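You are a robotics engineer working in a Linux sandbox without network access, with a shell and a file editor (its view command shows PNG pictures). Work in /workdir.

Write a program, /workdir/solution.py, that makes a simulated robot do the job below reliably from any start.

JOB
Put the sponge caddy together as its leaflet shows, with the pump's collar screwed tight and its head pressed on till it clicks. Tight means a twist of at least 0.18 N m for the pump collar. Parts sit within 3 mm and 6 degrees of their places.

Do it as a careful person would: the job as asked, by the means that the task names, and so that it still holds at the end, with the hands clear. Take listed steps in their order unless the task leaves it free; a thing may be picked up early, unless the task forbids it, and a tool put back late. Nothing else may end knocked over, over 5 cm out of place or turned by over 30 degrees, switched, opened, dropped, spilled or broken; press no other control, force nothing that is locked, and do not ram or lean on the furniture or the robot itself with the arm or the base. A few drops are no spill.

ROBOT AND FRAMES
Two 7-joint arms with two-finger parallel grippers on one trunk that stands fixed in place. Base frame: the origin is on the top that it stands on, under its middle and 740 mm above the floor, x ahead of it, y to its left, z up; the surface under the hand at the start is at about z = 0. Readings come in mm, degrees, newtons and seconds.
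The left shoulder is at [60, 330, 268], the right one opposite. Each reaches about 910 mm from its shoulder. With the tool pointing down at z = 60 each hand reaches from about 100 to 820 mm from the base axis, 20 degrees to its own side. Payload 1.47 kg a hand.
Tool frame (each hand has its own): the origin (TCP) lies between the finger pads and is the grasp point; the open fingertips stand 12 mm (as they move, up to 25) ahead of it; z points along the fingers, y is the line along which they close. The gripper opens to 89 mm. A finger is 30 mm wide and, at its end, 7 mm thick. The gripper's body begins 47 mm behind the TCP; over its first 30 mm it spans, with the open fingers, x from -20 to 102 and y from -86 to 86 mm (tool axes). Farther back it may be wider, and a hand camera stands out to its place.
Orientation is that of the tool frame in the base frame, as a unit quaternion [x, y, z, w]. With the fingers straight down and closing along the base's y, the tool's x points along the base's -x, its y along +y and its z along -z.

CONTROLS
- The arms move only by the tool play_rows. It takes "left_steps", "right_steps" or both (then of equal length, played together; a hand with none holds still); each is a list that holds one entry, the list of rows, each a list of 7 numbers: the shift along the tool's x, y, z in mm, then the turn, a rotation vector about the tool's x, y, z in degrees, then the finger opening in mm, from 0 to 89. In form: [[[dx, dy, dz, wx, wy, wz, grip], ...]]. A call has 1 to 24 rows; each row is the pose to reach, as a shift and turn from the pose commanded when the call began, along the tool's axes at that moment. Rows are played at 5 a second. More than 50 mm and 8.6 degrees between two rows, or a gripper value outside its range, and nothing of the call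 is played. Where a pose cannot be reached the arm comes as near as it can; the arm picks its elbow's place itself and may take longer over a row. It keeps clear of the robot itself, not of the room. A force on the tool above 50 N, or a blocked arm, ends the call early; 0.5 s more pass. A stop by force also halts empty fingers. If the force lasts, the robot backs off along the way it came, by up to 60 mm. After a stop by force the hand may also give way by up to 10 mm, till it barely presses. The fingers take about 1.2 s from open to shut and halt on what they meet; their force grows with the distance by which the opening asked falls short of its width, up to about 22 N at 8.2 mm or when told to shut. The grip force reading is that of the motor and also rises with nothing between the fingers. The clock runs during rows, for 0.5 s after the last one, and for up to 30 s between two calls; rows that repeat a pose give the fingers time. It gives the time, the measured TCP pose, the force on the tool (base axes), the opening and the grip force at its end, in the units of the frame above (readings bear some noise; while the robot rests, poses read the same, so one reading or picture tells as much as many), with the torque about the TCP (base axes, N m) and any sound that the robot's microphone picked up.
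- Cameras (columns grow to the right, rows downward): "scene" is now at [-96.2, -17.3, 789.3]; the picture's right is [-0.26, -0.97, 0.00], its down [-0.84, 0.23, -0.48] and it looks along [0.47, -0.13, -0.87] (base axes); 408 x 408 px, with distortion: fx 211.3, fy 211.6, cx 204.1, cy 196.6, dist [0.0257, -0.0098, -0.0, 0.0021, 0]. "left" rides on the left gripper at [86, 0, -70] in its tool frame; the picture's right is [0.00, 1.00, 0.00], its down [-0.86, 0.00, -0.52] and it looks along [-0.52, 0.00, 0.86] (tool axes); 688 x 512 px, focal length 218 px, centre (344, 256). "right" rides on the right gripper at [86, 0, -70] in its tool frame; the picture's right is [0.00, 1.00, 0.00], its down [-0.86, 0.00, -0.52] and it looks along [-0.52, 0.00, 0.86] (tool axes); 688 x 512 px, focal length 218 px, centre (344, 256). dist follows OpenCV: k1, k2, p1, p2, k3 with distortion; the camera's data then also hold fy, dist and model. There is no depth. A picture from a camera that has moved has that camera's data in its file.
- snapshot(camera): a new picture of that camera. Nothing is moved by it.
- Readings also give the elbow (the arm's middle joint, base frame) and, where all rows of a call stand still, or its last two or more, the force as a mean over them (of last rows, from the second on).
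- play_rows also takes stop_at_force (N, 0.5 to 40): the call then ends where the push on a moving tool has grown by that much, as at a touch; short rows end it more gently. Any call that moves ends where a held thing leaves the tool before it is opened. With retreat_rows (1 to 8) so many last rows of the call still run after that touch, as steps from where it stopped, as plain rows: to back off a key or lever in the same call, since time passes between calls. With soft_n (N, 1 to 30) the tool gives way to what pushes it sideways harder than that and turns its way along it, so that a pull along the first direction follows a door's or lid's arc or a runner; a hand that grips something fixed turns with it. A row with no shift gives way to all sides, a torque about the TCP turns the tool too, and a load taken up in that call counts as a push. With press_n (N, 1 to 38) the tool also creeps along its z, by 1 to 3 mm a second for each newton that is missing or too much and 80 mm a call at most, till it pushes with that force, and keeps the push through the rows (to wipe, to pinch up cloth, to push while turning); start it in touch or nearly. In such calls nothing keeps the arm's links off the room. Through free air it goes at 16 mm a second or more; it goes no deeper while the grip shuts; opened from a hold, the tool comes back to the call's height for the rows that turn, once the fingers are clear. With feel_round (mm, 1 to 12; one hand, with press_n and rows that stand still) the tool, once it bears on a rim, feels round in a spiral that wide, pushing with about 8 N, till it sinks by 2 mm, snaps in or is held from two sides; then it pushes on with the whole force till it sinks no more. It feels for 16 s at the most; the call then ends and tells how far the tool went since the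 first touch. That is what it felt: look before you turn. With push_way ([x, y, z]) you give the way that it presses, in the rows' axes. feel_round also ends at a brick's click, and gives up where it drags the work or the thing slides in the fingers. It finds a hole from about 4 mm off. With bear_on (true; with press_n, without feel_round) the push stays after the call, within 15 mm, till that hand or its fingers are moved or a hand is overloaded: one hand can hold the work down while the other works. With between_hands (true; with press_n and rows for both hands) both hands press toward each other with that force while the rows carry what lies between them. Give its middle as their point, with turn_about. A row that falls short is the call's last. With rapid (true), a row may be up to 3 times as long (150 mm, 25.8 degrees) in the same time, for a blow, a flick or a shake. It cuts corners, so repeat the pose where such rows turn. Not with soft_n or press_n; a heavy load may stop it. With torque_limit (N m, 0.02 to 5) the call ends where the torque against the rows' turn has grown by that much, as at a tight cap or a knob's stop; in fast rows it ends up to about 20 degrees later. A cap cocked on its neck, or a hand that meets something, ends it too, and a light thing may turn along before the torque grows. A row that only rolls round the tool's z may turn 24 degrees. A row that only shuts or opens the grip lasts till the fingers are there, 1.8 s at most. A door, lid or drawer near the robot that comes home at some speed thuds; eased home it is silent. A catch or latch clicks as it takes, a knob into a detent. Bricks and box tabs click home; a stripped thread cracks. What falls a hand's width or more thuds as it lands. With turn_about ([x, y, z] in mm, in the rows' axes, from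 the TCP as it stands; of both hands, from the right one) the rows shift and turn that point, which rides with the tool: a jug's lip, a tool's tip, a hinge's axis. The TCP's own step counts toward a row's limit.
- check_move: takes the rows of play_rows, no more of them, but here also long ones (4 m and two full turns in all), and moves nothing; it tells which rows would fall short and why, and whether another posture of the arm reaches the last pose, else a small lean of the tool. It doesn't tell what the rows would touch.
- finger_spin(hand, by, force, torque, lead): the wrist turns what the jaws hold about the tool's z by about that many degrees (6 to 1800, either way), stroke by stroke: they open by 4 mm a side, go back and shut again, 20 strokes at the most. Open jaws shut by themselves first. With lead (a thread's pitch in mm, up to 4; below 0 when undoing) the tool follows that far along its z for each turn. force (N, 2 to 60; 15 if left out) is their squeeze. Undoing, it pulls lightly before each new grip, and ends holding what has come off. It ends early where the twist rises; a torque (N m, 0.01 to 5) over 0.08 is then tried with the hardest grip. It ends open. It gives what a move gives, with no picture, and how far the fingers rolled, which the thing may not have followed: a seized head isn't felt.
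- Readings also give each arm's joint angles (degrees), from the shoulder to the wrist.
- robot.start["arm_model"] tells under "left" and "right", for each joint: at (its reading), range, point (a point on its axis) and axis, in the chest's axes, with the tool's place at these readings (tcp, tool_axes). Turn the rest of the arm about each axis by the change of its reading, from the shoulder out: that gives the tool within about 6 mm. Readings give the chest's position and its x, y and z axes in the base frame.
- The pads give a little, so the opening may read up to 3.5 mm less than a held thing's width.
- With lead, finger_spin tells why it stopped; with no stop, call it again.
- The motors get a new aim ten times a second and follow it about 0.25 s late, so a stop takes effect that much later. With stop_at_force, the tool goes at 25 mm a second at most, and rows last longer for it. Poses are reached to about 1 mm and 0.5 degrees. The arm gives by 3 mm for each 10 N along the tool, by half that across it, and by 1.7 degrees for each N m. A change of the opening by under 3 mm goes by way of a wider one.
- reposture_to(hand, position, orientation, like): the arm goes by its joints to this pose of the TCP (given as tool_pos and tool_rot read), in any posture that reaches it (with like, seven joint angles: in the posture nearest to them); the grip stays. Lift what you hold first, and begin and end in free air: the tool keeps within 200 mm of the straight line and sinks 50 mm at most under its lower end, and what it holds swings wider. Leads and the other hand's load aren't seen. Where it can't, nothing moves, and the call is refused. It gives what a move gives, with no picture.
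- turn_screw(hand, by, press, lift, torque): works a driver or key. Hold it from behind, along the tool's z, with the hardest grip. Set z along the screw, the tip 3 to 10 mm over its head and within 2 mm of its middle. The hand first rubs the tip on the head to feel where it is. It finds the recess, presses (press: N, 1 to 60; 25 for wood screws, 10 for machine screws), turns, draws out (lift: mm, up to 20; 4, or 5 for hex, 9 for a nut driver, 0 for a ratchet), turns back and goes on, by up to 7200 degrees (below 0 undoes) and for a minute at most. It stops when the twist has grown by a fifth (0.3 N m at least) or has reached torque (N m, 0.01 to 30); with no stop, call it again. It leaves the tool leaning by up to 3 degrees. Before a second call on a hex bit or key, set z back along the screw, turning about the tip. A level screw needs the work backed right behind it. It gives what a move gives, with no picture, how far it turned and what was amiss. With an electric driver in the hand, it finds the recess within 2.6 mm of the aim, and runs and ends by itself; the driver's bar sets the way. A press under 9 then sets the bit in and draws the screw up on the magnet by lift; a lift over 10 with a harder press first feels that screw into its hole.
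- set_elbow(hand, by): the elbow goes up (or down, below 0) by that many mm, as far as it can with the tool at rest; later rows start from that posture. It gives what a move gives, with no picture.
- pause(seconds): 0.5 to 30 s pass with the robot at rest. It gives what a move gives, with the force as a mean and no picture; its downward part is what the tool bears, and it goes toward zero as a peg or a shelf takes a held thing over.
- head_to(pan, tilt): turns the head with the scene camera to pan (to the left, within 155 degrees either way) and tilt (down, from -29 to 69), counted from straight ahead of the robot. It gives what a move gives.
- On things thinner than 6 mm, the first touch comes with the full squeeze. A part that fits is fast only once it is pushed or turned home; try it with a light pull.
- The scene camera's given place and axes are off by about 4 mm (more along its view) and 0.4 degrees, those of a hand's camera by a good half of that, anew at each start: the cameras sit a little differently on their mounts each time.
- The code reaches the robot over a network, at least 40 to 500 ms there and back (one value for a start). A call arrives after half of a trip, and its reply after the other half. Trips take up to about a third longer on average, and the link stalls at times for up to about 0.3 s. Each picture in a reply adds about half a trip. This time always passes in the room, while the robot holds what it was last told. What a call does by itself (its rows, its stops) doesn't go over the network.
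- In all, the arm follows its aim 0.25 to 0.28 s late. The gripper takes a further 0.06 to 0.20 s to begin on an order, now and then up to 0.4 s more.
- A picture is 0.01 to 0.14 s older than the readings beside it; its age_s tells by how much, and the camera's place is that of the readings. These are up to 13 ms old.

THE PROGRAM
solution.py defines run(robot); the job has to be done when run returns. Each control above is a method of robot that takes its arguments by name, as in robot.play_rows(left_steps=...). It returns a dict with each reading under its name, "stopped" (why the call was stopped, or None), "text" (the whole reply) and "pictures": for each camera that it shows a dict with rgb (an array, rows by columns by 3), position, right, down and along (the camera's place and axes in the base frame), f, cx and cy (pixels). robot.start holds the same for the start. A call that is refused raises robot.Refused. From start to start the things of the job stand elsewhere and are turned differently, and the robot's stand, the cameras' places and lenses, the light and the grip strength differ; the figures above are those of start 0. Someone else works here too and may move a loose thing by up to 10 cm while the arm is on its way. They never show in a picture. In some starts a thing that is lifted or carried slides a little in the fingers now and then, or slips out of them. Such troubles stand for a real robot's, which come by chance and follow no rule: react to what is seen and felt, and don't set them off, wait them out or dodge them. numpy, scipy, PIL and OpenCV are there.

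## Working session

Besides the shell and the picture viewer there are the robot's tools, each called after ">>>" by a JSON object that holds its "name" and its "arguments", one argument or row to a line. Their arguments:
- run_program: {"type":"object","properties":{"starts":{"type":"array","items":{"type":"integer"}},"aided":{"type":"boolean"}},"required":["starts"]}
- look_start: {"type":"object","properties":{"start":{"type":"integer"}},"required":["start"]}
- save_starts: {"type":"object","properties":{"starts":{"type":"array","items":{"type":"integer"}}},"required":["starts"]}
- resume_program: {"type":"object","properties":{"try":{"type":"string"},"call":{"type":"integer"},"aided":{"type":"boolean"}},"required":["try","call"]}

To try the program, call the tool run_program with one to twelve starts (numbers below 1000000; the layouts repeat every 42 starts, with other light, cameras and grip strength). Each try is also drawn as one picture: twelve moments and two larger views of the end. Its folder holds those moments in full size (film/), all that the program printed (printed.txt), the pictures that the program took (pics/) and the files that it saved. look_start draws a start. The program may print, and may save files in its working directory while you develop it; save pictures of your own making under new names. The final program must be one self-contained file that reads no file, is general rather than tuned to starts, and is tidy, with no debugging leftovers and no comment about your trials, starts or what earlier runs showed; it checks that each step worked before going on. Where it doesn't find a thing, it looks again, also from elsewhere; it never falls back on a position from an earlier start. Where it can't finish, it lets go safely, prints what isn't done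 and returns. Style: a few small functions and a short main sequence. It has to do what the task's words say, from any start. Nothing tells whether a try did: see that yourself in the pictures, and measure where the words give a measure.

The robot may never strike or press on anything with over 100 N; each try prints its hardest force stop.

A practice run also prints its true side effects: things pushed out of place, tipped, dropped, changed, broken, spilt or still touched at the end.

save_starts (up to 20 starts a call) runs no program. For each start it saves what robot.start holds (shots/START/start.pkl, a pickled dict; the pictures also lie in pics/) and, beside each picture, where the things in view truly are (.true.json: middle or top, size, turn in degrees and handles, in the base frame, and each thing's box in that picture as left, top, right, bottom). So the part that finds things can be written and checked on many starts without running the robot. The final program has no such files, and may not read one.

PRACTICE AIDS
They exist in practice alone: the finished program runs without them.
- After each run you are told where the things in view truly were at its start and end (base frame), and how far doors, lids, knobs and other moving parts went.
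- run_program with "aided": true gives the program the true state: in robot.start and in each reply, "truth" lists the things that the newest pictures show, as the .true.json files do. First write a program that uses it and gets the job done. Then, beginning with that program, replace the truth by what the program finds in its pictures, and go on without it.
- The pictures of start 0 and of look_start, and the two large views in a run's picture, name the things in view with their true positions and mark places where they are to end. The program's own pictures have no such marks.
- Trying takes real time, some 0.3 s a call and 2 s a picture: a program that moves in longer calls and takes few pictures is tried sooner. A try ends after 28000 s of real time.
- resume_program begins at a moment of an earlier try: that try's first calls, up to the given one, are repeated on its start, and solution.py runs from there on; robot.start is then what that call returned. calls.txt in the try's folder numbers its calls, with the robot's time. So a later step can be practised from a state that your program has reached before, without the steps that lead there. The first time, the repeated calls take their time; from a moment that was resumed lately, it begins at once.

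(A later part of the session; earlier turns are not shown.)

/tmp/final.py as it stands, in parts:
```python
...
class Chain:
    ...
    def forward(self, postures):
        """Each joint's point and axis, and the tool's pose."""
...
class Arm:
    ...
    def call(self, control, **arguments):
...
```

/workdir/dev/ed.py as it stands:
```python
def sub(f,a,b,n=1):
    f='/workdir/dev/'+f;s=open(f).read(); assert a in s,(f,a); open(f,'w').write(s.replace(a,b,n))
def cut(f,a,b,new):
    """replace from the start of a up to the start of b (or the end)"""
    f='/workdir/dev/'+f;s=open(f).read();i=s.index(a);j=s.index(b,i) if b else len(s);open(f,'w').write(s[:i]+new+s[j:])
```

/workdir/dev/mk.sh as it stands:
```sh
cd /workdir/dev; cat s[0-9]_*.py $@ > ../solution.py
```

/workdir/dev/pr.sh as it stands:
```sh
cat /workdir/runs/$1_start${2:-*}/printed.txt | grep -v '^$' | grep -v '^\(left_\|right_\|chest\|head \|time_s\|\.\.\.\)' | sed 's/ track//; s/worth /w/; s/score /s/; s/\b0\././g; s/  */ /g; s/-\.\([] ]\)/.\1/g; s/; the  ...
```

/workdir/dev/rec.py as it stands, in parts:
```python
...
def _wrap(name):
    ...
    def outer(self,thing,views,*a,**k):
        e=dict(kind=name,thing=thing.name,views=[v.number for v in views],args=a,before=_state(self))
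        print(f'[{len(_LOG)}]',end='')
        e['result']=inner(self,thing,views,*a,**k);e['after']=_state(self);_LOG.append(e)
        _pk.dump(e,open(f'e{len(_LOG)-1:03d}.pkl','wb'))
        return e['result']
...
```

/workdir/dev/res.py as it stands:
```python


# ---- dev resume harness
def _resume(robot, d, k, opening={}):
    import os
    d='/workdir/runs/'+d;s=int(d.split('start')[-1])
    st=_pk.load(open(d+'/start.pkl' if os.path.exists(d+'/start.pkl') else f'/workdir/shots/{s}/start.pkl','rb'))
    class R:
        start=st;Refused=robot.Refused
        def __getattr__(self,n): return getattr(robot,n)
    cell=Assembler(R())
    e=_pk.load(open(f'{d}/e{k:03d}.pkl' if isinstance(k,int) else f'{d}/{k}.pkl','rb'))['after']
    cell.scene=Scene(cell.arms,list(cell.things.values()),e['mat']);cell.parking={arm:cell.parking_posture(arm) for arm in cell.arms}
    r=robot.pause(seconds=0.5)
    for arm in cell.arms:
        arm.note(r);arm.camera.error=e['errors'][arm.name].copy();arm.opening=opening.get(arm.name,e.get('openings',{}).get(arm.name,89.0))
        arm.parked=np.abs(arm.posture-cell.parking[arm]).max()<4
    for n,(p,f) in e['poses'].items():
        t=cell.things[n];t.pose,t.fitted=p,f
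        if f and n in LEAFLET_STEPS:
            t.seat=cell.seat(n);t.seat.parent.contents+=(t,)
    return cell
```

```bash
cd /workdir; grep -n "fit the divider" -A40 runs/032_start107/printed.txt | cut -c1-200 | head -40; tail -n 32 runs/032_start107/trace.txt | cut -c1-260
```

```text
66:===== fit the divider
67-checkpoint 4 call 141
68-plan divider  right grip 0.6 cost 1.8 (2, [-6, 14, 0, 129, -3, 37, -11], 0) (0, [23, -4, 0, 147, 0, 37, -165], 0)
69-[36]  track divider worth 0.81 [0.63] score 0.71 [0.  0.3 0. ] [0.2 0.  0.2] 
70-gripped divider 4.0 [0.2 0.4 0. ]
71-the divider slipped out of the fingers; trying again
72-[37]    divider 0.29 fit 0.28 [0.29 0.29] 0 [ 31. -58.  30.] [-0.  0.  1.]
73-    divider 0.59 fit 0.57 [0.69 0.65] 0 [ 567. -429.    2.] [-0.69  0.73  0.  ]
74-    divider 0.13 fit 0.26 [0.08 0.  ] 0.02 [ 399. -190.   75.] [0.01 0.01 1.  ]
75-    divider 0.19 fit 0.28 [0.18 0.07] 0.02 [ 412. -170.   52.] [-0.06  0.23  0.97]
76-    divider 0.25 fit 0.38 [0.27 0.07] 0.02 [ 410. -143.   48.] [-0.1   0.75  0.65]
77-    divider 0.56 fit 0.58 [0.69 0.65] 0.03 [ 567. -429.    2.] [-0.69  0.72  0.01]
78-    divider 0.56 fit 0.58 [0.69 0.65] 0.03 [ 567. -429.    2.] [-0.69  0.72  0.  ]
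79-    divider 0.56 fit 0.58 [0.69 0.65] 0.03 [ 567. -429.    2.] [-0.69  0.72  0.01]
80-    divider 0.55 fit 0.57 [0.66 0.62] 0.03 [ 567. -429.    2.] [ 0.69 -0.72 -0.  ]
81-    divider 0.56 fit 0.57 [0.69 0.66] 0.03 [ 567. -429.    2.] [-0.69  0.72  0.02]
82-    divider 0.56 fit 0.57 [0.69 0.65] 0.03 [ 567. -429.    2.] [-0.69  0.72  0.02]
83:Stopped: Can't pickle <class '<run_path>.Thing'>: import of module '<run_path>' failed. Not done: fit the divider, fit the flask, fit the pump, fit the collar, tighten the collar, fit the head, fit
84-Traceback (most recent call last):
85-  File "solution.py", line 2062, in run
86-    cell.persist(steps[name])
87-    ~~~~~~~~~~~~^^^^^^^^^^^^^
88-  File "solution.py", line 2111, in _ps
89-    return _persist(self,action)
90-  File "solution.py", line 1872, in persist
91-    self.find(thing)
92-    ~~~~~~~~~^^^^^^^
93-  File "solution.py", line 1494, in find
94-    if self.scene.recover(thing, views, rests, hints, unsure) > (0.48 if len(views) < 8 else SEEN):
95-       ~~~~~~~~~~~~~~~~~~^^^^^^^^^^^^^^^^^^^^^^^^^^^^^^^^^^^^
96-  File "solution.py", line 2087, in outer
97-    _pk.dump(e,open(f'e{len(_LOG)-1:03d}.pkl','wb'))
98-    ~~~~~~~~^^^^^^^^^^^^^^^^^^^^^^^^^^^^^^^^^^^^^^^^
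99-_pickle.PicklingError: Can't pickle <class '<run_path>.Thing'>: import of module '<run_path>' failed
100-
101-
102-
103-....................................................................................................................................................................................................
130 r play  1 [0.0, 0.0, -0.0, -0.0, -0.0, -0.0, 0.0] -> [384.8, -420.8, 32.7] F [-0.3, -1.4, -0.2] T [-0.04, 0.01, -0.02] w 12.1 {"right joints allow a turn about the tool's z of": '[250.0, -90.0]'}
131 r play  4 [-0.0, 0.1, -45.3, -0.0, 0.1, -0.3, 0.0] -> [384.9, -420.7, 79.5] F [-0.7, -0.5, -1.4] T [0.03, 0.0, 0.02] w 12.1 {"right joints allow a turn about the tool's z of": '[300.0, -90.0]'}
132 r repo  1 [] -> [401.4, -158.1, 110.7] F [0.4, 0.2, -1.5] T [0.0, 0.0, -0.05] w 12.1 
133 r play  3 [-0.0, -0.2, -0.1, -0.0, 0.2, -0.1, 0.0] -> [401.4, -158.6, 111.1] F [0.0, 0.9, -1.0] T [0.01, 0.0, 0.01] w 12.1 {"right joints allow a turn about the tool's z of": '[340.0, -10.0]'}
135 r play {'stop_at_force': 5} 8 [0.6, -0.4, 21.1, 0.1, -0.0, -0.1, 0.0] -> [399.7, -158.5, 88.9] F [-0.6, -0.5, -0.7] T [0.04, -0.01, 0.02] w 12.1 {"right joints allow a turn about the tool's z of": '[330.0, -10.0]'}
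137 r play  3 [0.0, -0.2, -0.5, -0.0, -0.2, 0.1, 0.0] -> [399.8, -158.4, 89.0] F [0.3, 0.2, -0.4] T [0.0, 0.03, 0.01] w 12.1 {"right joints allow a turn about the tool's z of": '[330.0, -10.0]'}
138 r play {'stop_at_force': 4} 12 [-0.2, -0.2, 36.5, -0.0, -0.0, 0.1, 0.0] -> [400.8, -159.9, 58.9] F [0.3, 0.6, 0.4] T [0.03, 0.05, -0.02] w 12.1 {'stopped': "stopped in row 11 (right hand): the force on the tool changed by as much as was asked; the commande
139 r play  1 [0.0, 0.0, 0.0, 0.0, 0.0, 0.0, 25.1] -> [400.8, -159.9, 58.8] F [0.2, -0.2, 0.0] T [0.0, -0.01, -0.02] w 25.2 {"right joints allow a turn about the tool's z of": '[330.0, -10.0]'}
140 r play  7 [0.0, 0.0, -69.9, 0.0, 0.0, 0.0, 25.1] -> [401.8, -158.4, 129.1] F [-0.6, -0.1, -0.2] T [0.0, 0.01, 0.0] w 25.2 {"right joints allow a turn about the tool's z of": '[340.0, -10.0]'}
142 r play  1 [0.0, -0.0, 0.0, -0.0, 0.0, -0.0, 16.0] -> [401.8, -158.5, 128.9] F [0.8, 1.1, -0.1] T [0.01, 0.03, 0.02] w 16.0 {"right joints allow a turn about the tool's z of": '[340.0, -10.0]'}
143 r play  2 [-0.6, 0.6, -45.0, -0.0, 0.0, -0.0, 16.0] -> [399.6, -159.6, 174.2] F [0.0, -0.5, -0.1] T [0.0, 0.0, 0.03] w 16.0 {"right joints allow a turn about the tool's z of": '[360.0, -10.0]'}
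144 r repo  1 [] -> [522.0, -384.7, 180.1] F [0.1, 0.0, -0.3] T [-0.03, 0.02, -0.03] w 16.0 
145 r play  4 [-0.4, -1.4, 45.0, -0.1, 0.1, -0.0, 16.0] -> [522.0, -384.9, 135.3] F [-0.1, 0.4, -0.5] T [0.0, -0.02, -0.03] w 16.0 {"right joints allow a turn about the tool's z of": '[190.0, -160.0]'}
147 r play  3 [-0.1, -0.1, 35.1, 0.2, -0.0, -0.1, 16.0] -> [519.8, -384.7, 100.6] F [0.2, 0.3, 0.1] T [-0.01, -0.01, -0.03] w 16.0 {"right joints allow a turn about the tool's z of": '[190.0, -170.0]'}
148 r play {'stop_at_force': 5} 10 [0.4, 0.3, 35.2, 0.1, -0.0, -0.0, 16.0] -> [520.3, -386.1, 63.7] F [1.4, -1.6, -0.1] T [0.0, 0.03, 0.01] w 16.0 {"right joints allow a turn about the tool's z of": '[230.0, -170.0]'}
149 r play  1 [0.0, 0.0, 0.0, -0.0, 0.0, -0.0, 0.0] -> [520.3, -386.1, 63.7] F [0.2, 0.4, 0.0] T [0.03, 0.01, -0.01] w 4.0 {"right joints allow a turn about the tool's z of": '[230.0, -170.0]'}
151 r play  1 [-0.0, 0.0, 0.0, 0.0, 0.0, 0.0, 14.0] -> [520.8, -386.0, 176.4] F [0.4, -0.1, 0.6] T [-0.01, 0.0, 0.03] w 14.2 {"right joints allow a turn about the tool's z of": '[180.0, -160.0]'}
151 r play  10 [-1.0, 3.7, -149.3, -0.1, 0.0, 0.0, 0.0] -> [520.8, -386.0, 176.4] F [0.4, -0.1, 0.6] T [-0.01, 0.0, 0.03] w 14.2 {"right joints allow a turn about the tool's z of": '[180.0, -160.0]'}
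152 r play  1 [0.1, 0.9, -30.0, 0.0, 0.0, 0.0, 14.0] -> [520.3, -385.9, 206.7] F [0.4, 0.6, 0.5] T [0.01, -0.02, 0.02] w 14.2 {"right joints allow a turn about the tool's z of": '[180.0, -160.0]'}
153 r repo  1 [] -> [497.1, -356.1, 220.0] F [0.2, -0.1, 0.0] T [0.02, 0.0, -0.03] w 14.2 
154 r play  3 [-0.1, 0.1, 0.0, -0.0, 0.1, -0.0, 14.0] -> [497.1, -356.2, 220.0] F [0.8, 1.0, -0.2] T [0.01, -0.02, 0.0] w 14.2 {"right joints allow a turn about the tool's z of": '[220.0, -130.0]'}
155 r play  1 [0.0, -0.0, 0.0, 0.0, 0.0, 0.0, 89.0] -> [497.2, -356.2, 220.0] F [-0.4, 0.5, -0.4] T [0.03, -0.01, 0.01] w 88.7 {"right joints allow a turn about the tool's z of": '[220.0, -130.0]'}
157 r play  5 [-0.0, 80.0, -0.1, -0.1, -0.0, -0.0, 89.0] -> [549.1, -418.0, 218.9] F [-0.2, 0.4, -0.3] T [-0.01, 0.02, 0.02] w 88.7 {"right joints allow a turn about the tool's z of": '[220.0, -120.0]'}
159 r repo  1 [] -> [483.4, -393.4, 220.0] F [-0.5, -0.1, -0.7] T [-0.05, 0.0, -0.01] w 88.7 
160 r play  3 [-0.4, -0.0, -0.0, -0.1, -0.1, -0.0, 89.0] -> [483.6, -393.8, 219.8] F [-0.5, 0.2, -1.0] T [-0.01, 0.0, 0.0] w 88.7 {"right joints allow a turn about the tool's z of": '[280.0, -70.0]'}
162 r play  5 [0.0, 80.0, -0.1, -0.0, -0.0, -0.0, 89.0] -> [562.9, -380.9, 218.7] F [-0.6, 0.3, 0.5] T [-0.01, -0.03, -0.01] w 88.7 {"right joints allow a turn about the tool's z of": '[280.0, -70.0]'}
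164 r repo  1 [] -> [561.9, -394.0, 219.6] F [-0.2, 0.7, 1.1] T [0.0, 0.02, 0.03] w 88.7 
165 r play  3 [-0.2, -0.3, -0.4, 0.0, 0.2, 0.0, 89.0] -> [562.2, -393.1, 219.6] F [0.1, -0.2, -0.4] T [-0.01, 0.02, -0.01] w 88.7 {"right joints allow a turn about the tool's z of": '[80.0, -270.0]'}
167 r play  5 [0.2, 79.9, -0.1, -0.0, -0.1, 0.0, 89.0] -> [483.6, -382.4, 220.5] F [-0.1, 0.0, 0.1] T [-0.03, 0.01, -0.02] w 88.7 {"right joints allow a turn about the tool's z of": '[80.0, -270.0]'}
169 r play  4 [0.7, -0.1, -120.0, 0.0, -0.0, -0.0, 89.0] -> [484.2, -380.5, 340.2] F [0.6, 0.3, -0.4] T [0.01, 0.01, -0.01] w 88.7 {"right joints allow a turn about the tool's z of": '[80.0, -270.0]'}
170 r repo  1 [] -> [332.3, -429.9, 538.0] F [-0.6, -0.2, 0.2] T [0.0, 0.04, -0.03] w 88.7 
171 r play  3 [0.0, -0.7, 0.0, -0.2, 0.2, 0.1, 89.0] -> [332.9, -428.7, 537.7] F [1.0, 0.4, 0.7] T [0.03, 0.03, 0.02] w 88.7 {"right joints allow a turn about the tool's z of": '[190.0, -190.0]'}
```

```bash
cd /workdir/dev; bash pr.sh 032 101 170 | sed -n '14,122p' | grep -v '^\[[0-9]*\] .* w\.' ; cat p7.py
```

```text
calibrated .53 [[.68, 1.25, .36, -.27, -.29, .04], [-.14, .12, .04, .18, -.16, -.01]]
calibrated .53 [[.68, 1.26, .35, -.27, -.29, .05], [-.09, .14, .06, .18, -.17, -.01]]
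checkpoint 1 call 56
site [ 398. -235.] -90.0 [1.2 .4 .4 .1 .2 .1 .2 .5 .3 .3]
site [ 398. -235.] -90.0 [.6 .2 . .2 . .1 .3 .3 .2 . ]
===== fit the pan
checkpoint 2 call 56
plan pan table right grip 1.2 cost 6.3 (0, [-22, -15, 0, 171, 0, 23, -3], 0) (0, [66, -7, -70, 159, 163, -25, -49], 0)
[12] pan w1.00 [.54 .29] s0.49 [.2 .4 . ] [. . .1] 
gripped pan 14.2 [ .7 -.1 . ]
 refused [-17. -39. 12. 112. 7. 108. 12.] [ 46. -25. -44. 157. 155. -44. -37.]
 refused [-10. -37. 4. 120. 40. 79. .] [ 46. -25. -44. 157. 155. -44. -37.]
 refused [ -6. -32. -2. 131. 79. 48. -13.] [ 46. -25. -44. 157. 155. -44. -37.]
 refused [ -9. -27. 2. 148. 108. 14. -8.] [ 46. -25. -44. 157. 155. -44. -37.]
the right hand did not get where it should: out of reach; trying again
 refused [-22. -49. 35. 173. 32. 55. 104.] [ 46. -25. -44. 157. 155. -44. -37.]
 refused [ -8. -44. 18. 170. 55. 35. 76.] [ 46. -25. -44. 157. 155. -44. -37.]
 refused [ 2. -38. 5. 166. 89. 16. 40.] [ 46. -25. -44. 157. 155. -44. -37.]
 refused [-10. -39. 14. 175. 73. 6. 59.] [ 46. -25. -44. 157. 155. -44. -37.]
the right hand did not get where it should: the arm was blocked (forearm on something outside)
 refused [ 42. -28. -20. 161. 140. -37. 1.] [-20. -29. . 107. . 103. -20.]
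 refused [ 29. -28. -15. 150. 111. -10. -2.] [-20. -29. . 107. . 103. -20.]
[13] pan w0.95 [.58] s0.44 [ .2 .2 -.3] [. .2 .1] 
[14] pan w0.94 [.58] s0.43 [.4 . .1] [ .1 . -.1] 
insert pan [ 2.5 -.8 .2] [ .3 -.5 -.1] True 
[15] pan w1.00 [.41 .36 .31] s0.45 [ .5 -1. . ] [. . .] 
plan pan table right grip .0 cost 3.9 (0, [-20, -6, 0, 164, 0, 21, -20], 0) (0, [63, -2, 0, 160, 0, 22, 63], 8)
set aside flask
plan flask table right grip .0 cost .6 (0, [55, -13, 0, 158, 0, 35, -10], 0) (0, [62, 12, 0, 128, 0, 40, 17], 0)
[16] flask w1.00 [.57 .46] s0.69 [-.2 -.5 . ] [. . .] 
gripped flask 52.1 [-.7 -.4 .3]
[17] flask w0.91 [.59] s0.67 [-.2 . . ] [-.2 -.2 . ] 
[18] flask w0.91 [.6] s0.71 [ .3 .1 -.2] [-.1 .2 . ] 
insert flask [ .7 -.3 .5] [-.3 .8 -.1] True 
[19] flask w1.00 [.55 .44] s0.70 [ .2 -.8 . ] [. . .] 
plan pan table right grip .0 cost 1.5 (0, [-20, -6, 0, 164, 0, 21, -20], 0) (0, [63, -2, 0, 160, 0, 22, 63], 0)
[20] pan w1.00 [.4 .38 .35] s0.46 [ .1 . . ] [ . . .] 
gripped pan 13.8 [.8 .5 .8]
[21] pan w0.97 [.42 .41 .28] s0.36 [-.6 .1 -.2] [-.1 .2 .2] 
[22] pan w0.97 [.44 .38 .34] s0.37 [-.1 . -.2] [. -.2 . ] 
insert pan [-.9 .1 1.3] [. .1 . ] True 
[23] pan w1.00 [.56 .45] s0.50 [1. .4 . ] [ . . .] 
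plan pan left grip .6 cost 4.4 (0, [69, 10, 0, 143, 0, 27, 69], 0) (0, [65, 42, 0, 88, 0, 50, 65], 65536)
set aside grid
plan grid table right grip .0 cost 1.6 (0, [36, -21, 0, 177, 0, 24, -43], 0) (0, [-17, 1, 0, 155, 0, 24, -47], 0)
[24] grid w1.00 [.57 .46] s0.63 [-.1 -.7 . ] [. . .] 
gripped grid 11.9 [ . . -.2]
[25] grid w0.80 [.62] s0.50 [ .4 .1 . ] [. .3 .2] 
[26] grid w0.88 [.73] s0.56 [ .1 .4 -.5] [-.1 -.2 . ] 
insert grid [.4 . .8] [ 1.1 -.5 .6] True 
[27] grid w1.00 [.69] s0.73 [-.1 . . ] [ . . .] 
plan pan left grip .6 cost 2.2 (0, [69, 10, 0, 143, 0, 27, 69], 0) (0, [65, 42, 0, 88, 0, 50, 65], 0)
[28] pan w1.00 [.69] s0.55 [ .5 .4 . ] [ . . .] 
gripped pan 13.8 [-.5 .1 . ]
the pan slipped out of the fingers; trying again
[29] pan .48 fit .48 [.48 .48] 0 [ 279. -163. 11.] [. . 1.]
 pan .38 fit .40 [.42 .41] 0 [ 279. -166. 7.] [-.09 . -1. ]
 pan .19 fit .19 [.26 .2 ] .02 [ 289. -241. 13.] [. .08 1. ]
 pan .20 fit .22 [.25 .18] .02 [ 292. -240. 9.] [-.03 .09 1. ]
 pan .22 fit .28 [.3 .1] .02 [ 380. -233. 1.] [-.19 -.24 .95]
 pan .42 fit .43 [.47 .47] .03 [ 279. -164. 10.] [. .08 1. ]
 pan .42 fit .42 [.49 .48] .03 [ 279. -164. 10.] [.02 .1 .99]
plan pan left grip .0 cost 2.1 (0, [71, 27, 0, 116, 0, 36, 72], 0) (0, [65, 43, 0, 88, 0, 49, 65], 0)
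[30] pan w1.00 [.51 .4 .37] s0.46 [-.3 -.1 . ] [. . -.2] 
gripped pan .2 [-.4 .3 .3]
the fingers did not get hold of the pan; trying again
plan pan left grip .0 cost 2.4 (0, [71, 27, 0, 116, 0, 36, 72], 0) (0, [65, 43, 0, 88, 0, 49, 65], 0)
[31] pan w1.00 [.06 .1 .09] s0.21 [13.5 -7.1 . ] [. . -.5] UNSEEN
the pan is no longer where it was; trying again
[32] pan .46 fit .41 [.51 .51] 0 [283. -62. 11.] [. . 1.]
 pan .34 fit .30 [.44 .44] 0 [284. -69. 7.] [-.08 -.04 -1. ]
 pan .18 fit .25 [.21 .1 ] .02 [ 375. -238. 22.] [-.1 .07 .99]
 pan .22 fit .28 [.26 .12] .02 [ 378. -242. 6.] [-.05 -.05 1. ]
 pan .20 fit .24 [.29 .13] .02 [ 378. -230. 4.] [-.16 -.28 .95]
 pan .47 fit .48 [.51 .51] .03 [283. -61. 9.] [-.04 .1 .99]
 pan .37 fit .35 [.44 .44] .03 [287. -69. 18.] [.14 .08 .99]
[33] pan .54 fit .56 [.52 .52] 0 [282. -61. 11.] [. . 1.]
 pan .39 fit .40 [.44 .44] 0 [282. -61. 7.] [-.08 -.03 -1. ]
 pan .18 fit .25 [.21 .07] .02 [ 377. -236. 26.] [-.05 .02 1. ]
 pan .18 fit .26 [.22 .07] .02 [ 377. -237. 24.] [-.12 -.05 .99]
 pan .21 fit .28 [.24 .12] .02 [ 380. -241. 2.] [-.07 .01 1. ]
 pan .51 fit .56 [.52 .52] .03 [282. -60. 11.] [. . 1.]
 pan .44 fit .44 [.51 .51] .03 [282. -61. 8.] [-.06 .11 .99]
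plan pan left grip .0 cost 2.4 (0, [67, 17, 0, 134, 0, 29, 89], 0) (0, [65, 43, 0, 88, 0, 49, 65], 0)
[34] pan w1.00 [.62] s0.54 [-.3 -.6 . ] [ . . .1] 
gripped pan 14.0 [ .4 -.7 .5]
[35] base w0.20 [.51] s0.55 [ .4 -.5 . ] [ . . -.2] 
[36] pan w0.97 [.66] s0.52 [-.1 . . ] [. .1 . ] 
[37] base w0.00 
[38] pan w0.95 [.67] s0.53 [ .3 -.1 .1] [ .1 .2 . ] 
[39] base w0.00 
[40] pan w0.97 [.63] s0.50 [-.1 .1 .1] [-.1 .2 . ] 
insert pan [ .9 -.2 -.2] [-1.4 .2 -.5] True 
[41] base w0.98 [.7] s0.54 [-.1 .8 . ] [. . .1] 
[42] pan w0.72 [.57 .49] s0.52 [ .1 .2 -.8] [-.1 . . ] 
===== fit the grid
checkpoint 3 call 248
plan grid right grip .0 cost 1.7 (0, [-17, 1, 0, 155, 0, 24, -47], 0) (0, [16, -3, 0, 153, 0, 30, -164], 0)
[43] grid w1.00 [.69] s0.76 [-.1 -.2 . ] [ . . -.1] 
gripped grid 11.8 [ .2 -.4 . ]
[44] base w0.61 [.63] s0.72 [-.3 -.4 . ] [. . .1] 
[45] grid w0.81 [.7] s0.59 [ .3 -.3 -.3] [ .2 .1 -.1] 
[46] base w0.69 [.61] s0.67 [-.1 .1 . ] [. . .] 
[47] grid w0.80 [.69] s0.55 [-.1 . -.1] [ . . .] 
insert grid [-1. .9 .2] [ .1 -.2 .8] True 
[48] base w0.88 [.65] s0.77 [-.2 -.1 . ] [. . .] 
[49] grid w0.72 [.43 .43 .35] s0.68 [-1. -7.7 -2.2] [ .7 3.1 -.9] 
[50] base w2.78 [.61] s0.72 [ . . .] [. . .] 
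[51] grid w1.83 [.41 .34 .26] s0.47 [-.1 1.2 .5] [ .8 .5 -.2] 

def _screw(arm):
    middle = arm.tool
    def truth():
        t={x['name']:x for x in (lambda r: r['things'] if isinstance(r,dict) else r)(arm.robot.snapshot(camera=arm.name)['truth'])}
        return [(n[5:],{k:v for k,v in t[n].items() if k in('centre','middle','yaw','turn','turn_deg')}) for n in('pump collar','soap flask') if n in t]
    for i in range(17):
        arm.move(middle @ pose(yaw=-STROKE))
        idle = arm.torque[2]
        if i>8: print('   before',truth())
        arm.grip(SCREWING.width - 5)
        if not arm.glide(middle @ pose((0, 0, 1.5), STROKE), torque_limit=TIGHT):
            print("  stop", arm.torque, arm.force, round(yaw_of(inv(middle) @ arm.tool)))
            arm.glide(arm.tool @ pose(yaw=4), hold=3)
        twist = arm.torque[2] - idle
        print("  stroke", round(twist, 2), (inv(middle) @ arm.tool)[:3, 3].round(1), round(yaw_of(inv(middle) @ arm.tool)), arm.force, arm.width, arm.heard)
        arm.grip(SCREWING.opening)
        print('   after',truth())
        if abs(twist) > 0.4: break
    raise SystemExit
Assembler.screw=staticmethod(_screw)
def run(robot):
    cell=_resume(robot,'029_start102','step8')
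    try: cell.tighten()
    except SystemExit: pass
    print('\n'*3+'.'*1500)
```

```bash
cd /workdir; sed 's/{"[a-z]* joints allow[^]]*\].}//' runs/032_start101/trace.txt | awk '$1>=60 && $1<=100' | cut -c1-330; grep -n -i "refus" runs/032_start101/calls.txt | head -5 | cut -c1-400; grep -c refused runs/03[12]_*/printed.txt; bash dev/pr.sh 032 104 170 | sed -n '14,60p' | grep -v '^\[[0-9]*\] .* w\.'
```

```text
60 r repo  1 [] -> [299.8, -426.5, 104.4] F [-0.4, 0.6, 0.1] T [0.0, -0.02, 0.02] w 26.0 
61 r play  3 [0.4, -0.2, 0.0, -0.1, 0.1, -0.2, 26.0] -> [301.1, -427.0, 104.6] F [1.2, -0.8, -0.2] T [0.0, -0.02, -0.04] w 26.0 
63 r play  3 [-0.2, -0.4, 35.1, -0.0, -0.1, 0.0, 26.0] -> [299.7, -427.7, 69.3] F [0.8, -0.3, 0.1] T [-0.01, 0.0, -0.02] w 26.0 
64 r play {'stop_at_force': 5} 9 [0.0, -0.5, 35.0, -0.1, -0.1, 0.1, 26.0] -> [301.8, -426.7, 34.0] F [-0.1, 0.2, 0.2] T [-0.01, -0.01, -0.03] w 26.0 
65 r play  1 [0.0, 0.0, 0.0, -0.0, -0.0, -0.0, 0.0] -> [301.8, -426.7, 34.0] F [0.7, -0.1, 0.0] T [0.0, 0.01, 0.0] w 14.2 
66 r play  24 [0.1, 1.3, -359.8, -0.1, -0.1, -0.1, 0.0] -> [301.6, -426.2, 392.7] F [0.2, -0.1, -0.7] T [-0.03, 0.03, -0.03] w 14.2 
67 r play  4 [-0.0, 0.5, -60.4, -0.0, 0.0, -0.0, 0.0] -> [301.2, -425.0, 454.6] F [0.5, -0.1, -0.1] T [-0.03, 0.07, -0.01] w 14.2 
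68 r repo  1 [] -> [301.5, -307.0, 454.3] F [0.2, -1.2, 0.2] T [0.01, 0.05, 0.01] w 14.2 
68 r repo  1 [] -> [301.5, -307.0, 454.3] F [0.2, -1.2, 0.2] T [0.01, 0.05, 0.01] w 14.2 
69 r play  10 [81.5, -118.1, -28.9, 39.4, 12.9, -9.0, 0.0] -> [415.0, -219.9, 482.1] F [0.1, 0.8, -0.6] T [0.0, 0.02, 0.01] w 14.2 
69 r repo  1 [] -> [415.0, -219.9, 482.1] F [0.1, 0.8, -0.6] T [0.0, 0.02, 0.01] w 14.2 
70 r play  8 [121.8, 14.3, -12.7, 29.8, 25.1, 18.8, 0.0] -> [525.3, -267.3, 511.8] F [0.1, 0.3, -1.8] T [-0.01, 0.04, 0.0] w 14.2 
70 r repo  1 [] -> [525.3, -267.3, 511.8] F [0.1, 0.3, -1.8] T [-0.01, 0.04, 0.0] w 14.2 
71 r play  15 [50.9, 233.1, -45.6, -11.6, 33.6, 38.2, 0.0] -> [521.9, -403.3, 312.8] F [0.2, -0.3, -0.9] T [0.01, 0.0, 0.02] w 14.2 
71 r repo  1 [] -> [521.9, -403.3, 312.8] F [0.2, -0.3, -0.9] T [0.01, 0.0, 0.02] w 14.2 
72 r play  22 [11.2, 315.1, -166.4, -58.3, 28.4, 19.3, 0.0] -> [230.2, -365.7, 109.3] F [0.6, 0.3, 0.1] T [0.06, -0.02, 0.01] w 14.2 
73 r play  4 [-1.9, -2.2, 47.2, -0.1, -0.1, -0.3, 0.0] -> [231.4, -364.8, 104.3] F [-0.2, 0.1, -0.6] T [0.01, 0.03, -0.01] w 14.2 {'right hand out of reach, approached as far as the arm can': "row 1 (row 1: the arm would meet the robot's body; short by 19.0 mm and 0.0 degrees)", "right joints allow a turn about the tool's z of":
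74 r repo  1 [] -> [281.6, -304.6, 104.3] F [0.1, 0.1, -0.1] T [0.01, -0.03, -0.01] w 14.2 
74 r repo  1 [] -> [281.6, -304.6, 104.3] F [0.1, 0.1, -0.1] T [0.01, -0.03, -0.01] w 14.2 
75 r play  10 [-99.0, -60.2, -74.9, 15.0, -29.8, -11.1, 0.0] -> [383.4, -251.2, 180.4] F [-1.0, 1.1, -0.7] T [0.01, 0.02, 0.03] w 14.2 
75 r repo  1 [] -> [383.4, -251.2, 180.4] F [-1.0, 1.1, -0.7] T [0.01, 0.02, 0.03] w 14.2 
76 r play  8 [7.1, -87.0, -33.8, 20.6, -8.6, 0.8, 0.0] -> [443.2, -300.6, 228.2] F [0.9, -0.4, -0.6] T [0.0, 0.01, -0.02] w 14.2 
76 r repo  1 [] -> [443.2, -300.6, 228.2] F [0.9, -0.4, -0.6] T [0.0, 0.01, -0.02] w 14.2 
77 r play  12 [112.5, 23.5, -22.8, 1.7, 20.5, 4.9, 0.0] -> [394.6, -387.1, 164.6] F [-0.8, 0.6, -0.3] T [0.02, -0.05, 0.02] w 14.2 
77 r repo  1 [] -> [394.6, -387.1, 164.6] F [-0.8, 0.6, -0.3] T [0.02, -0.05, 0.02] w 14.2 
78 r play  22 [75.7, 143.0, -62.0, -34.0, 21.9, -5.2, 0.0] -> [298.9, -410.1, 113.9] F [0.3, 0.5, -0.6] T [0.06, -0.04, 0.0] w 14.2 {'stopped': 'stopped in row 17 (right hand): the arm was blocked (forearm on something outside); the commanded pose is now the measured one', "right joints allow a turn about the tool's z of": '[240
79 r play  2 [-1.4, -5.0, -14.1, 0.0, -0.0, -0.0, 0.0] -> [297.8, -411.0, 129.3] F [0.8, -0.4, -0.3] T [-0.02, 0.02, -0.03] w 14.2 {"right joints allow a turn about the tool's z of": '[240.0, -190.0]', 'hardest press of base, trunk or arm so far': '60 N', 'stops so far': '1'}
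80 r repo  1 [] -> [299.1, -350.0, 129.3] F [0.4, -0.4, 0.7] T [0.02, 0.0, 0.01] w 14.2 {'hardest press of base, trunk or arm so far': '60 N', 'stops so far': '1'}
80 r repo  1 [] -> [299.1, -350.0, 129.3] F [0.4, -0.4, 0.7] T [0.02, 0.0, 0.01] w 14.2 {'hardest press of base, trunk or arm so far': '60 N', 'stops so far': '1'}
81 r play  11 [-143.7, -166.2, -61.5, 24.0, -28.1, -19.9, 0.0] -> [485.8, -322.4, 255.9] F [1.0, 0.4, -0.8] T [0.02, 0.01, -0.02] w 14.2 {"right joints allow a turn about the tool's z of": '[250.0, -360.0]', 'hardest press of base, trunk or arm so far': '60 N', 'stops so far': '1'}
81 r repo  1 [] -> [485.8, -322.4, 255.9] F [1.0, 0.4, -0.8] T [0.02, 0.01, -0.02] w 14.2 {"right joints allow a turn about the tool's z of": '[250.0, -360.0]', 'hardest press of base, trunk or arm so far': '60 N', 'stops so far': '1'}
82 r play  12 [-102.3, -152.3, -40.5, 14.0, -22.1, -37.4, 0.0] -> [554.0, -271.0, 420.5] F [0.0, -0.1, -0.4] T [-0.04, 0.05, 0.0] w 14.2 {"right joints allow a turn about the tool's z of": '[180.0, -280.0]', 'hardest press of base, trunk or arm so far': '60 N', 'stops so far': '1'}
83 r repo  1 [] -> [337.9, -430.4, 452.2] F [0.5, -0.6, -0.3] T [-0.01, 0.05, 0.03] w 14.2 {'hardest press of base, trunk or arm so far': '60 N', 'stops so far': '1'}
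84 r play  16 [2.3, -0.2, 390.1, 0.1, 0.1, -0.1, 0.0] -> [339.3, -432.1, 62.7] F [-0.6, -0.2, -1.5] T [-0.01, 0.04, 0.01] w 14.2 {"right joints allow a turn about the tool's z of": '[240.0, -200.0]', 'hardest press of base, trunk or arm so far': '60 N', 'stops so far': '1'}
86 r play {'stop_at_force': 5} 8 [-0.3, -0.5, 20.4, -0.0, -0.2, -0.1, 0.0] -> [338.8, -430.7, 41.2] F [0.6, 0.1, -0.8] T [-0.05, 0.04, 0.0] w 14.2 {"right joints allow a turn about the tool's z of": '[240.0, -160.0]', 'hardest press of base, trunk or arm so far': '60 N', 'stops so far': '1'}
88 r play  3 [-0.4, 0.0, -0.3, -0.1, -0.1, 0.0, 0.0] -> [339.1, -430.9, 41.9] F [0.0, -0.5, -0.5] T [0.01, 0.01, -0.05] w 14.2 {"right joints allow a turn about the tool's z of": '[240.0, -160.0]', 'hardest press of base, trunk or arm so far': '60 N', 'stops so far': '1'}
89 r play {'stop_at_force': 3} 6 [-0.2, -0.0, 12.3, -0.0, -0.1, -0.0, 0.0] -> [340.6, -431.6, 34.2] F [0.3, -0.5, -0.1] T [-0.07, -0.01, 0.02] w 14.2 {'stopped': "stopped in row 5 (right hand): the force on the tool changed by as much as was asked; the commanded pose now lies on the row's line, as far along as the tool got", "ri
90 r play  1 [-0.0, 0.0, 0.0, -0.0, -0.0, -0.0, 27.2] -> [340.6, -431.6, 34.2] F [-0.8, 0.5, 0.0] T [0.0, -0.02, -0.02] w 26.8 {"right joints allow a turn about the tool's z of": '[200.0, -160.0]', 'hardest press of base, trunk or arm so far': '60 N', 'stops so far': '1'}
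91 r play  7 [0.0, 0.0, -70.0, -0.0, -0.0, -0.0, 27.2] -> [339.4, -432.3, 103.1] F [0.2, -0.5, 0.5] T [0.0, -0.01, 0.04] w 26.8 {"right joints allow a turn about the tool's z of": '[240.0, -200.0]', 'hardest press of base, trunk or arm so far': '60 N', 'stops so far': '1'}
93 r repo  1 [] -> [244.5, -65.5, 153.0] F [-0.3, 0.1, 0.2] T [-0.03, 0.0, -0.01] w 26.8 {'hardest press of base, trunk or arm so far': '60 N', 'stops so far': '1'}
94 r play  3 [-0.4, 1.1, 0.4, 0.3, 0.1, 0.1, 27.2] -> [246.5, -67.6, 152.8] F [0.5, -0.4, 0.3] T [0.04, -0.04, 0.01] w 26.8 {"right joints allow a turn about the tool's z of": '[230.0, -210.0]', 'hardest press of base, trunk or arm so far': '60 N', 'stops so far': '1'}
95 r play  1 [0.0, 0.0, 0.0, -0.0, 0.0, 0.0, 64.0] -> [246.5, -67.6, 152.8] F [-0.7, -0.3, -0.3] T [-0.01, 0.0, 0.03] w 64.2 {"right joints allow a turn about the tool's z of": '[230.0, -210.0]', 'hardest press of base, trunk or arm so far': '60 N', 'stops so far': '1'}
97 r play  3 [-0.2, -0.7, 35.1, -0.2, 0.0, 0.0, 64.0] -> [246.1, -67.1, 119.1] F [-0.6, 0.6, 0.5] T [-0.01, 0.0, -0.01] w 64.2 {"right joints allow a turn about the tool's z of": '[230.0, -210.0]', 'hardest press of base, trunk or arm so far': '60 N', 'stops so far': '1'}
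98 r play {'stop_at_force': 5} 10 [-0.0, -0.3, 35.5, -0.1, 0.1, 0.0, 64.0] -> [245.4, -66.6, 81.7] F [-0.2, 0.4, 0.2] T [0.03, -0.01, -0.03] w 64.2 {"right joints allow a turn about the tool's z of": '[230.0, -210.0]', 'hardest press of base, trunk or arm so far': '60 N', 'stops so far': '1'}
99 r play  1 [0.0, 0.0, 0.0, 0.0, -0.0, 0.0, 0.0] -> [245.2, -67.3, 81.8] F [-0.7, -0.4, 0.3] T [-0.02, 0.03, -0.01] w 52.1 {"right joints allow a turn about the tool's z of": '[230.0, -210.0]', 'hardest press of base, trunk or arm so far': '60 N', 'stops so far': '1'}
100 r play  9 [-0.1, -0.2, -134.6, 0.2, 0.2, -0.0, 0.0] -> [245.8, -68.0, 217.4] F [0.7, 0.4, -1.4] T [0.01, 0.01, 0.03] w 52.1 {"right joints allow a turn about the tool's z of": '[230.0, -230.0]', 'hardest press of base, trunk or arm so far': '60 N', 'stops so far': '1'}
runs/031_start101/printed.txt:0
runs/031_start103/printed.txt:0
runs/031_start104/printed.txt:0
runs/031_start105/printed.txt:0
runs/031_start106/printed.txt:0
runs/031_start107/printed.txt:0
runs/032_start101/printed.txt:10
runs/032_start104/printed.txt:3
runs/032_start106/printed.txt:0
runs/032_start107/printed.txt:3
calibrated .5 [[.02, -1.24, 1.58, -.06, -.05, -.04], [-1.74, 1.64, 4.99, .01, .29, .05]]
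calibrated .5 [[-.03, -1.24, 1.63, -.06, -.04, -.04], [-1.73, 1.6, 5.0, .01, .28, .05]]
checkpoint 1 call 56
site [ 303. -250.] 161.0 [.8 .2 .8 .3 .3 .3 .3 .5 .1 .6]
site [ 303. -250.] 161.0 [inf]
set aside pan
plan pan table right grip 2.0 cost 7.3 (0, [-113, -9, 85, 158, -157, -25, -8], 0) (0, [75, 3, 0, 153, 0, 24, 135], 0)
[12] pan w0.84 [.62] s0.63 [-.1 .2 . ] [ . . -.2] 
gripped pan 2.8 [-.1 .1 .2]
the right hand did not get where it should: out of reach; trying again
 refused [ -34. -29. 9. 136. -175. -72. 15.] [ 74. -24. . 134. . 70. 134.]
 refused [ -25. -29. 15. 137. -132. -48. 30.] [ 74. -24. . 134. . 70. 134.]
 refused [-14. -31. 24. 136. -87. -22. 60.] [ 74. -24. . 134. . 70. 134.]
[13] pan w0.58 [.53 .39 .39] s0.57 [-.3 .1 .4] [-.1 .1 -.1] 
[14] pan w0.58 [.54 .42] s0.57 [.5 . .2] [ . -.1 -.1] 
insert pan [ .7 .2 -.3] [.6 .4 .8] True 
[15] pan w0.86 [.58] s0.65 [ . .2 . ] [. . .] 
site [ 303. -250.] 161.0 [. .6 . .1 . .4 .6 .3 .2 . ]
===== fit the pan
checkpoint 2 call 82
plan pan right grip .0 cost 4.3 (0, [79, 16, 0, 135, 0, 29, 139], 0) (0, [29, -6, 0, 163, 0, 24, 138], 8)
set aside flask
plan flask table right grip .0 cost .4 (0, [44, -7, 0, 152, 0, 35, 4], 0) (0, [56, 16, 0, 123, 0, 41, -4], 0)
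[16] flask w1.00 [.51 .41 .37] s0.69 [ .5 -.1 . ] [. . .] 
gripped flask 51.4 [ .1 -.4 .8]
[17] flask w0.91 [.59] s0.70 [-.2 -.1 .1] [. .2 . ] 
[18] flask w0.89 [.61] s0.68 [-.2 .1 .1] [. .2 . ] 
insert flask [-.4 -.1 . ] [-.3 -.2 1.6] True 
[19] flask w1.00 [.54 .42] s0.66 [-.2 .2 . ] [ . . .] 
plan pan right grip .0 cost 1.8 (0, [79, 16, 0, 135, 0, 29, 139], 0) (0, [29, -6, 0, 163, 0, 24, 138], 0)
[20] pan w1.00 [.68] s0.64 [ .1 .1 . ] [. . .] 
gripped pan 14.0 [.4 .9 . ]
[21] base w0.00 
[22] pan w0.97 [.54 .3 ] s0.40 [-.1 .1 -.2] [-.1 .1 -.1] 
[23] base w0.00 
[24] pan w0.97 [.53 .31 .23] s0.40 [ .2 . .1] [ . . .] 
[25] base w0.00 
[26] pan w0.97 [.54 .32] s0.41 [-.1 -.1 -.1] [. . .1] 
insert pan [ 1.1 -1.5 -.3] [ .7 . -.4] True 
[27] base w0.97 [.31 .49 .45] s0.45 [-.3 -1.8 . ] [ . . -.1] 
[28] pan w0.69 [.55 .35] s0.50 [-.7 -.2 -.8] [-.1 . . ] 
===== fit the grid
checkpoint 3 call 121
plan grid right grip .0 cost 1.0 (0, [-15, 2, 0, 153, 0, 24, -13], 0) (0, [18, -22, 0, 171, 0, 31, -53], 0)
[29] grid w0.97 [.61] s0.71 [-.3 . . ] [. . .1] 
gripped grid 12.1 [ .1 -.3 .8]
[30] base w0.61 [.59] s0.68 [-.2 .3 . ] [. . .] 
```

```bash
cd /workdir/dev; grep -l "hardest press" ../runs/03*/trace.txt; sed -n '66,72p' ../runs/032_start101/calls.txt | cut -c1-200; grep -B1 -A1 "refused" ../runs/032_start107/printed.txt | cut -c1-150; python - <<'E'
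from ed import *
sub('rec.py',"args=a,before","args=a[:2]+([],) if name=='recover' else a,before")
E
cat > p8.py <<'E'

def run(robot):
    cell=_resume(robot,'032_start101','step2',{'right':0.0})
    arm=cell.right
    print(arm.posture)
    def go(posture):
        goal = arm.chain.forward(posture)[2]
        try:
            arm.call("reposture_to", hand=arm.name, position=goal[:3, 3].tolist(), like=posture.tolist(),orientation=Rotation.from_matrix(goal[:3, :3]).as_quat().tolist())
            print('ok',posture.round(),'got',arm.posture.round(),arm.stopped)
        except Refused as r: print('REF',posture.round(),r)
    a,b=arm.posture,np.array([46.,-25,-44,157,155,-44,-37])
    T=arm.chain.forward(np.linspace(a,b,11))[2][:,:3,3];print(T.round())
    go(b)
    for s in (0.25,0.5,0.75,1): go(a+s*(b-a))
    for s in (0.5,0): go(a+s*(b-a))
E
bash mk.sh rec.py res.py p8.py
```

```text
../runs/032_start101/trace.txt
66 184.2 s play_rows
67 186.0 s play_rows
68 187.4 s reposture_to
69 190.7 s play_rows
70 193.7 s play_rows
71 198.0 s play_rows
72 203.9 s play_rows
gripped pan 2.9 [-0.2  0.1  0.9]
   refused [ -50.  -32.   21.  161. -165.  -50.  141.] [ 66.   6.  -0. 126.   0.  48.  66.]
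   refused [ -28.  -24.   17.  154. -131.  -30.  125.] [ 66.   6.  -0. 126.   0.  48.  66.]
   refused [ -20.  -17.   31.  142. -106.  -13.  124.] [ 66.   6.  -0. 126.   0.  48.  66.]
[13]  track pan worth 0.75 [0.57 0.36] score 0.44 [ 0.2 -0.2  0.2] [ 0.1  0.1 -0.1] 
```

>>> {"name": "resume_program", "arguments": {
  "try": "032_start101",
  "call": 68
}}

```text
start 101: the program ran to its end; ended at 199 s after 8 calls; force stops 0; side effects: caddy pan is still touched; picture: runs/033_start101/film.png
truly, at the start (base frame, mm): caddy base middle [399.0, -235.0, 27.0], turned -90.0 degrees; drip pan middle [348.0, -442.0, 11.0], turned -109.0 degrees; drain grid middle [245.0, -194.0, 16.0], turned 170.0 degrees; sponge divider middle [516.0, -432.0, 30.0], turned -86.0 degrees; soap flask middle [245.0, -67.0, 56.0], turned 139.0 degrees; pump unit middle [411.0, -58.0, 76.0], turned -92.0 degrees; brush pot middle [213.0, 29.0, 24.0], turned 102.0 degrees; knob brush middle [346.0, 34.0, 40.0], turned 21.0 degrees; rail bow middle [531.0, -212.0, 75.0], turned -90.0 degrees; pump collar middle [455.0, 58.0, 10.0], turned 74.0 degrees; pump head middle [272.0, -304.0, 11.0], turned -178.0 degrees; turned pump stand middle [411.0, -58.0, 50.0], turned -92.0 degrees; slotted block middle [516.0, -432.0, 11.0], turned -86.0 degrees; leaflet middle [679.0, -195.0, 133.0], turned -90.0 degrees; long drilled block middle [532.0, -212.0, 17.0], turned -90.0 degrees; scrap tray middle [305.0, 200.0, 11.0], turned 0.0 degrees
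truly, at the end (base frame, mm): caddy base middle [399.0, -235.0, 27.0], turned -90.0 degrees; drip pan middle [348.0, -323.0, 430.0], turned -108.0 degrees; drain grid middle [245.0, -194.0, 16.0], turned 170.0 degrees; sponge divider middle [516.0, -432.0, 30.0], turned -86.0 degrees; soap flask middle [245.0, -67.0, 56.0], turned 139.0 degrees; pump unit middle [411.0, -58.0, 76.0], turned -92.0 degrees; brush pot middle [213.0, 29.0, 24.0], turned 102.0 degrees; knob brush middle [346.0, 34.0, 40.0], turned 21.0 degrees; rail bow middle [531.0, -212.0, 75.0], turned -90.0 degrees; pump collar middle [455.0, 58.0, 10.0], turned 74.0 degrees; pump head middle [272.0, -304.0, 11.0], turned -178.0 degrees
[-17.2 -39.4  11.6 111.6   7.3 107.4  12.4]
[[ 302. -307.  454.]
 [ 363. -256.  457.]
 [ 416. -221.  481.]
 [ 466. -216.  507.]
 [ 511. -244.  514.]
 [ 545. -293.  484.]
 [ 556. -346.  415.]
 [ 531. -386.  317.]
 [ 463. -403.  216.]
 [ 358. -394.  138.]
 [ 235. -366.  106.]]
REF [ 46. -25. -44. 157. 155. -44. -37.] the right arm refused a move: it found no way there; nothing moved
ok [ -1. -36.  -2. 123.  44.  70.   0.] got [ -1. -36.  -2. 123.  44.  69.   0.] None
ok [ 14. -32. -16. 134.  81.  32. -12.] got [ 14. -32. -16. 134.  82.  32. -12.] None
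REF [ 30. -29. -30. 146. 118.  -6. -25.] the right arm refused a move: it found no way there; nothing moved
REF [ 46. -25. -44. 157. 155. -44. -37.] the right arm refused a move: it found no way there; nothing moved
ok [ 14. -32. -16. 134.  81.  32. -12.] got [ 14. -32. -16. 134.  81.  32. -12.] None
ok [-17. -39.  12. 112.   7. 107.  12.] got [-18. -39.  12. 112.   7. 107.  12.] None
```

```bash
cd /workdir; f(){ sed 's/{"[a-z]* joints allow[^]]*\].}//; s/, "[a-z]* joints allow[^]]*\].//; s/ F \[.*\] w / w /' runs/032_start$1/trace.txt | awk -v a=$2 -v b=$3 '$1>=a && $1<=b' | cut -c1-250; }; f 104 56 74; echo; bash dev/pr.sh 032 107 170 | sed -n '16,30p'; f 107 56 76
```

```text
57 r play  1 [0.0, 0.0, 0.0, 0.0, -0.0, 0.0, 15.0] -> [332.7, -429.4, 537.9] w 14.3 
58 l repo  1 [] -> [246.0, 552.0, 538.2] w 88.7 
59 l play  3 [0.2, 0.2, 0.1, 0.0, -0.0, -0.1, 89.0] -> [246.9, 551.8, 538.1] w 88.7 
60 r repo  1 [] -> [382.2, -369.7, 477.2] w 14.3 
61 r repo  1 [] -> [283.3, -269.6, 279.6] w 14.3 
62 r repo  1 [] -> [234.6, -389.7, 339.7] w 14.3 
63 r play  10 [0.1, -0.6, 239.8, 0.0, 0.1, 0.2, 15.0] -> [233.0, -389.9, 99.6] w 14.3 
65 r play  3 [-0.3, 0.4, 34.9, 0.0, -0.0, 0.1, 15.0] -> [233.2, -390.1, 65.4] w 14.3 
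66 r play {'stop_at_force': 5} 10 [-0.2, 0.2, 35.1, -0.0, -0.1, -0.1, 15.0] -> [232.8, -389.7, 31.0] w 14.3 
67 r play  1 [0.0, 0.0, 0.0, 0.0, -0.0, 0.0, 0.0] -> [232.8, -389.8, 31.0] w 2.8 
68 r play  18 [0.1, 0.2, -255.5, -0.1, -0.2, 0.1, 0.0] -> [232.7, -389.9, 124.1] w 2.8 {'right hand out of reach, approached as far as the arm can': "row 7 (row 7: the arm would meet the robot's body; short by 6.0 mm and 0.0 degrees)"}
69 r play  10 [-0.6, 0.9, -150.0, 0.0, -0.0, 0.0, 0.0] -> [232.1, -389.2, 274.5] w 2.8 
69 r repo  1 [] -> [232.1, -389.2, 274.5] w 2.8 
70 r play  13 [-7.2, 240.6, -34.2, -41.1, -3.0, 22.7, 0.0] -> [399.5, -216.8, 309.4] w 2.8 
70 r repo  1 [] -> [399.5, -216.8, 309.4] w 2.8 
71 r play  14 [98.5, 176.1, 6.2, -28.1, 11.9, 52.8, 0.0] -> [482.5, -76.5, 428.7] w 2.8 
71 r repo  1 [] -> [482.5, -76.5, 428.7] w 2.8 
72 r play  12 [33.6, -72.6, -3.1, -8.8, -13.3, 74.0, 0.0] -> [441.4, -7.8, 419.6] w 2.8 
73 r repo  1 [] -> [154.3, 11.5, 268.8] w 2.8 
74 r play  9 [0.3, -0.1, 209.9, -0.0, -0.2, -0.0, 0.0] -> [151.4, 11.6, 59.8] w 2.8 

checkpoint 1 call 56
site [ 401. -159.] -82.0 [1.1 .3 .9 .1 .1 .1 .2 .2 .2 .3]
site [ 401. -159.] -82.0 [inf]
set aside pan
plan pan table right grip 2.0 cost 6.2 (0, [-89, -20, 55, 170, -142, -27, 113], 0) (0, [66, 19, 0, 130, 0, 31, 66], 0)
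[12] pan w1.00 [.63] s0.60 [-.1 -.1 . ] [. . .1] 
gripped pan 2.9 [-.2 .1 .9]
 refused [ -50. -32. 21. 161. -165. -50. 141.] [ 66. 6. . 126. . 48. 66.]
 refused [ -28. -24. 17. 154. -131. -30. 125.] [ 66. 6. . 126. . 48. 66.]
 refused [ -20. -17. 31. 142. -106. -13. 124.] [ 66. 6. . 126. . 48. 66.]
[13] pan w0.75 [.57 .36] s0.44 [ .2 -.2 .2] [ .1 .1 -.1] 
[14] pan w0.75 [.57 .44] s0.40 [. . -.2] [. .2 . ] 
insert pan [1.5 .9 .4] [-.8 . 1.1] True 
[15] pan w1.00 [.42 .28 .25] s0.45 [-.3 .8 . ] [. . .] 
site [ 401. -159.] -82.0 [. .4 . 1.6 . .2 .4 3.5 .1 . ]
57 r play  1 [-0.0, 0.0, 0.0, 0.0, -0.0, -0.0, 15.0] -> [333.0, -429.0, 538.5] w 14.8 
58 l repo  1 [] -> [245.4, 552.3, 537.9] w 88.8 
59 l play  3 [0.3, 0.7, -0.1, 0.0, -0.1, 0.1, 89.0] -> [247.1, 551.7, 537.8] w 88.8 
60 r repo  1 [] -> [383.6, -308.4, 477.5] w 14.8 
61 r repo  1 [] -> [242.1, -308.9, 249.3] w 14.8 
62 r repo  1 [] -> [191.9, -369.5, 309.6] w 14.8 
63 r play  9 [-0.5, 1.0, 209.8, -0.2, -0.1, -0.2, 15.0] -> [191.1, -371.3, 100.8] w 14.8 
65 r play  3 [1.0, -1.6, 36.0, 0.0, 0.1, -0.1, 15.0] -> [193.6, -367.2, 64.4] w 14.8 
66 r play {'stop_at_force': 5} 9 [-1.2, 2.6, 34.6, 0.0, 0.2, 0.3, 15.0] -> [191.7, -370.1, 29.5] w 14.8 
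67 r play  1 [0.0, 0.0, 0.0, 0.0, -0.0, -0.0, 0.0] -> [191.7, -370.2, 29.5] w 2.9 
68 r play  7 [-0.2, 0.2, -104.8, -0.0, -0.0, 0.1, 0.0] -> [189.7, -370.2, 133.8] w 2.9 
68 r repo  1 [] -> [189.7, -370.2, 133.8] w 2.9 
69 r play  10 [173.0, -119.9, -32.9, 10.4, 28.9, -8.9, 0.0] -> [372.9, -262.9, 164.5] w 2.9 
69 r repo  1 [] -> [372.9, -262.9, 164.5] w 2.9 
70 r play  12 [142.4, -119.6, 20.1, 3.4, 17.4, 4.0, 0.0] -> [485.9, -134.2, 237.5] w 2.9 
70 r repo  1 [] -> [485.9, -134.2, 237.5] w 2.9 
71 r play  12 [-4.0, -136.1, 26.8, -3.7, -4.7, 10.2, 0.0] -> [488.1, 5.6, 246.5] w 2.9 
72 r repo  1 [] -> [249.8, 94.2, 132.2] w 2.9 
73 r play  5 [0.8, 0.1, 74.7, 0.1, 0.2, 0.2, 0.0] -> [251.2, 94.0, 59.1] w 2.9 
75 r play {'stop_at_force': 5} 8 [-0.4, 0.2, 20.3, -0.2, -0.1, -0.0, 0.0] -> [250.4, 94.6, 36.3] w 2.9 
```

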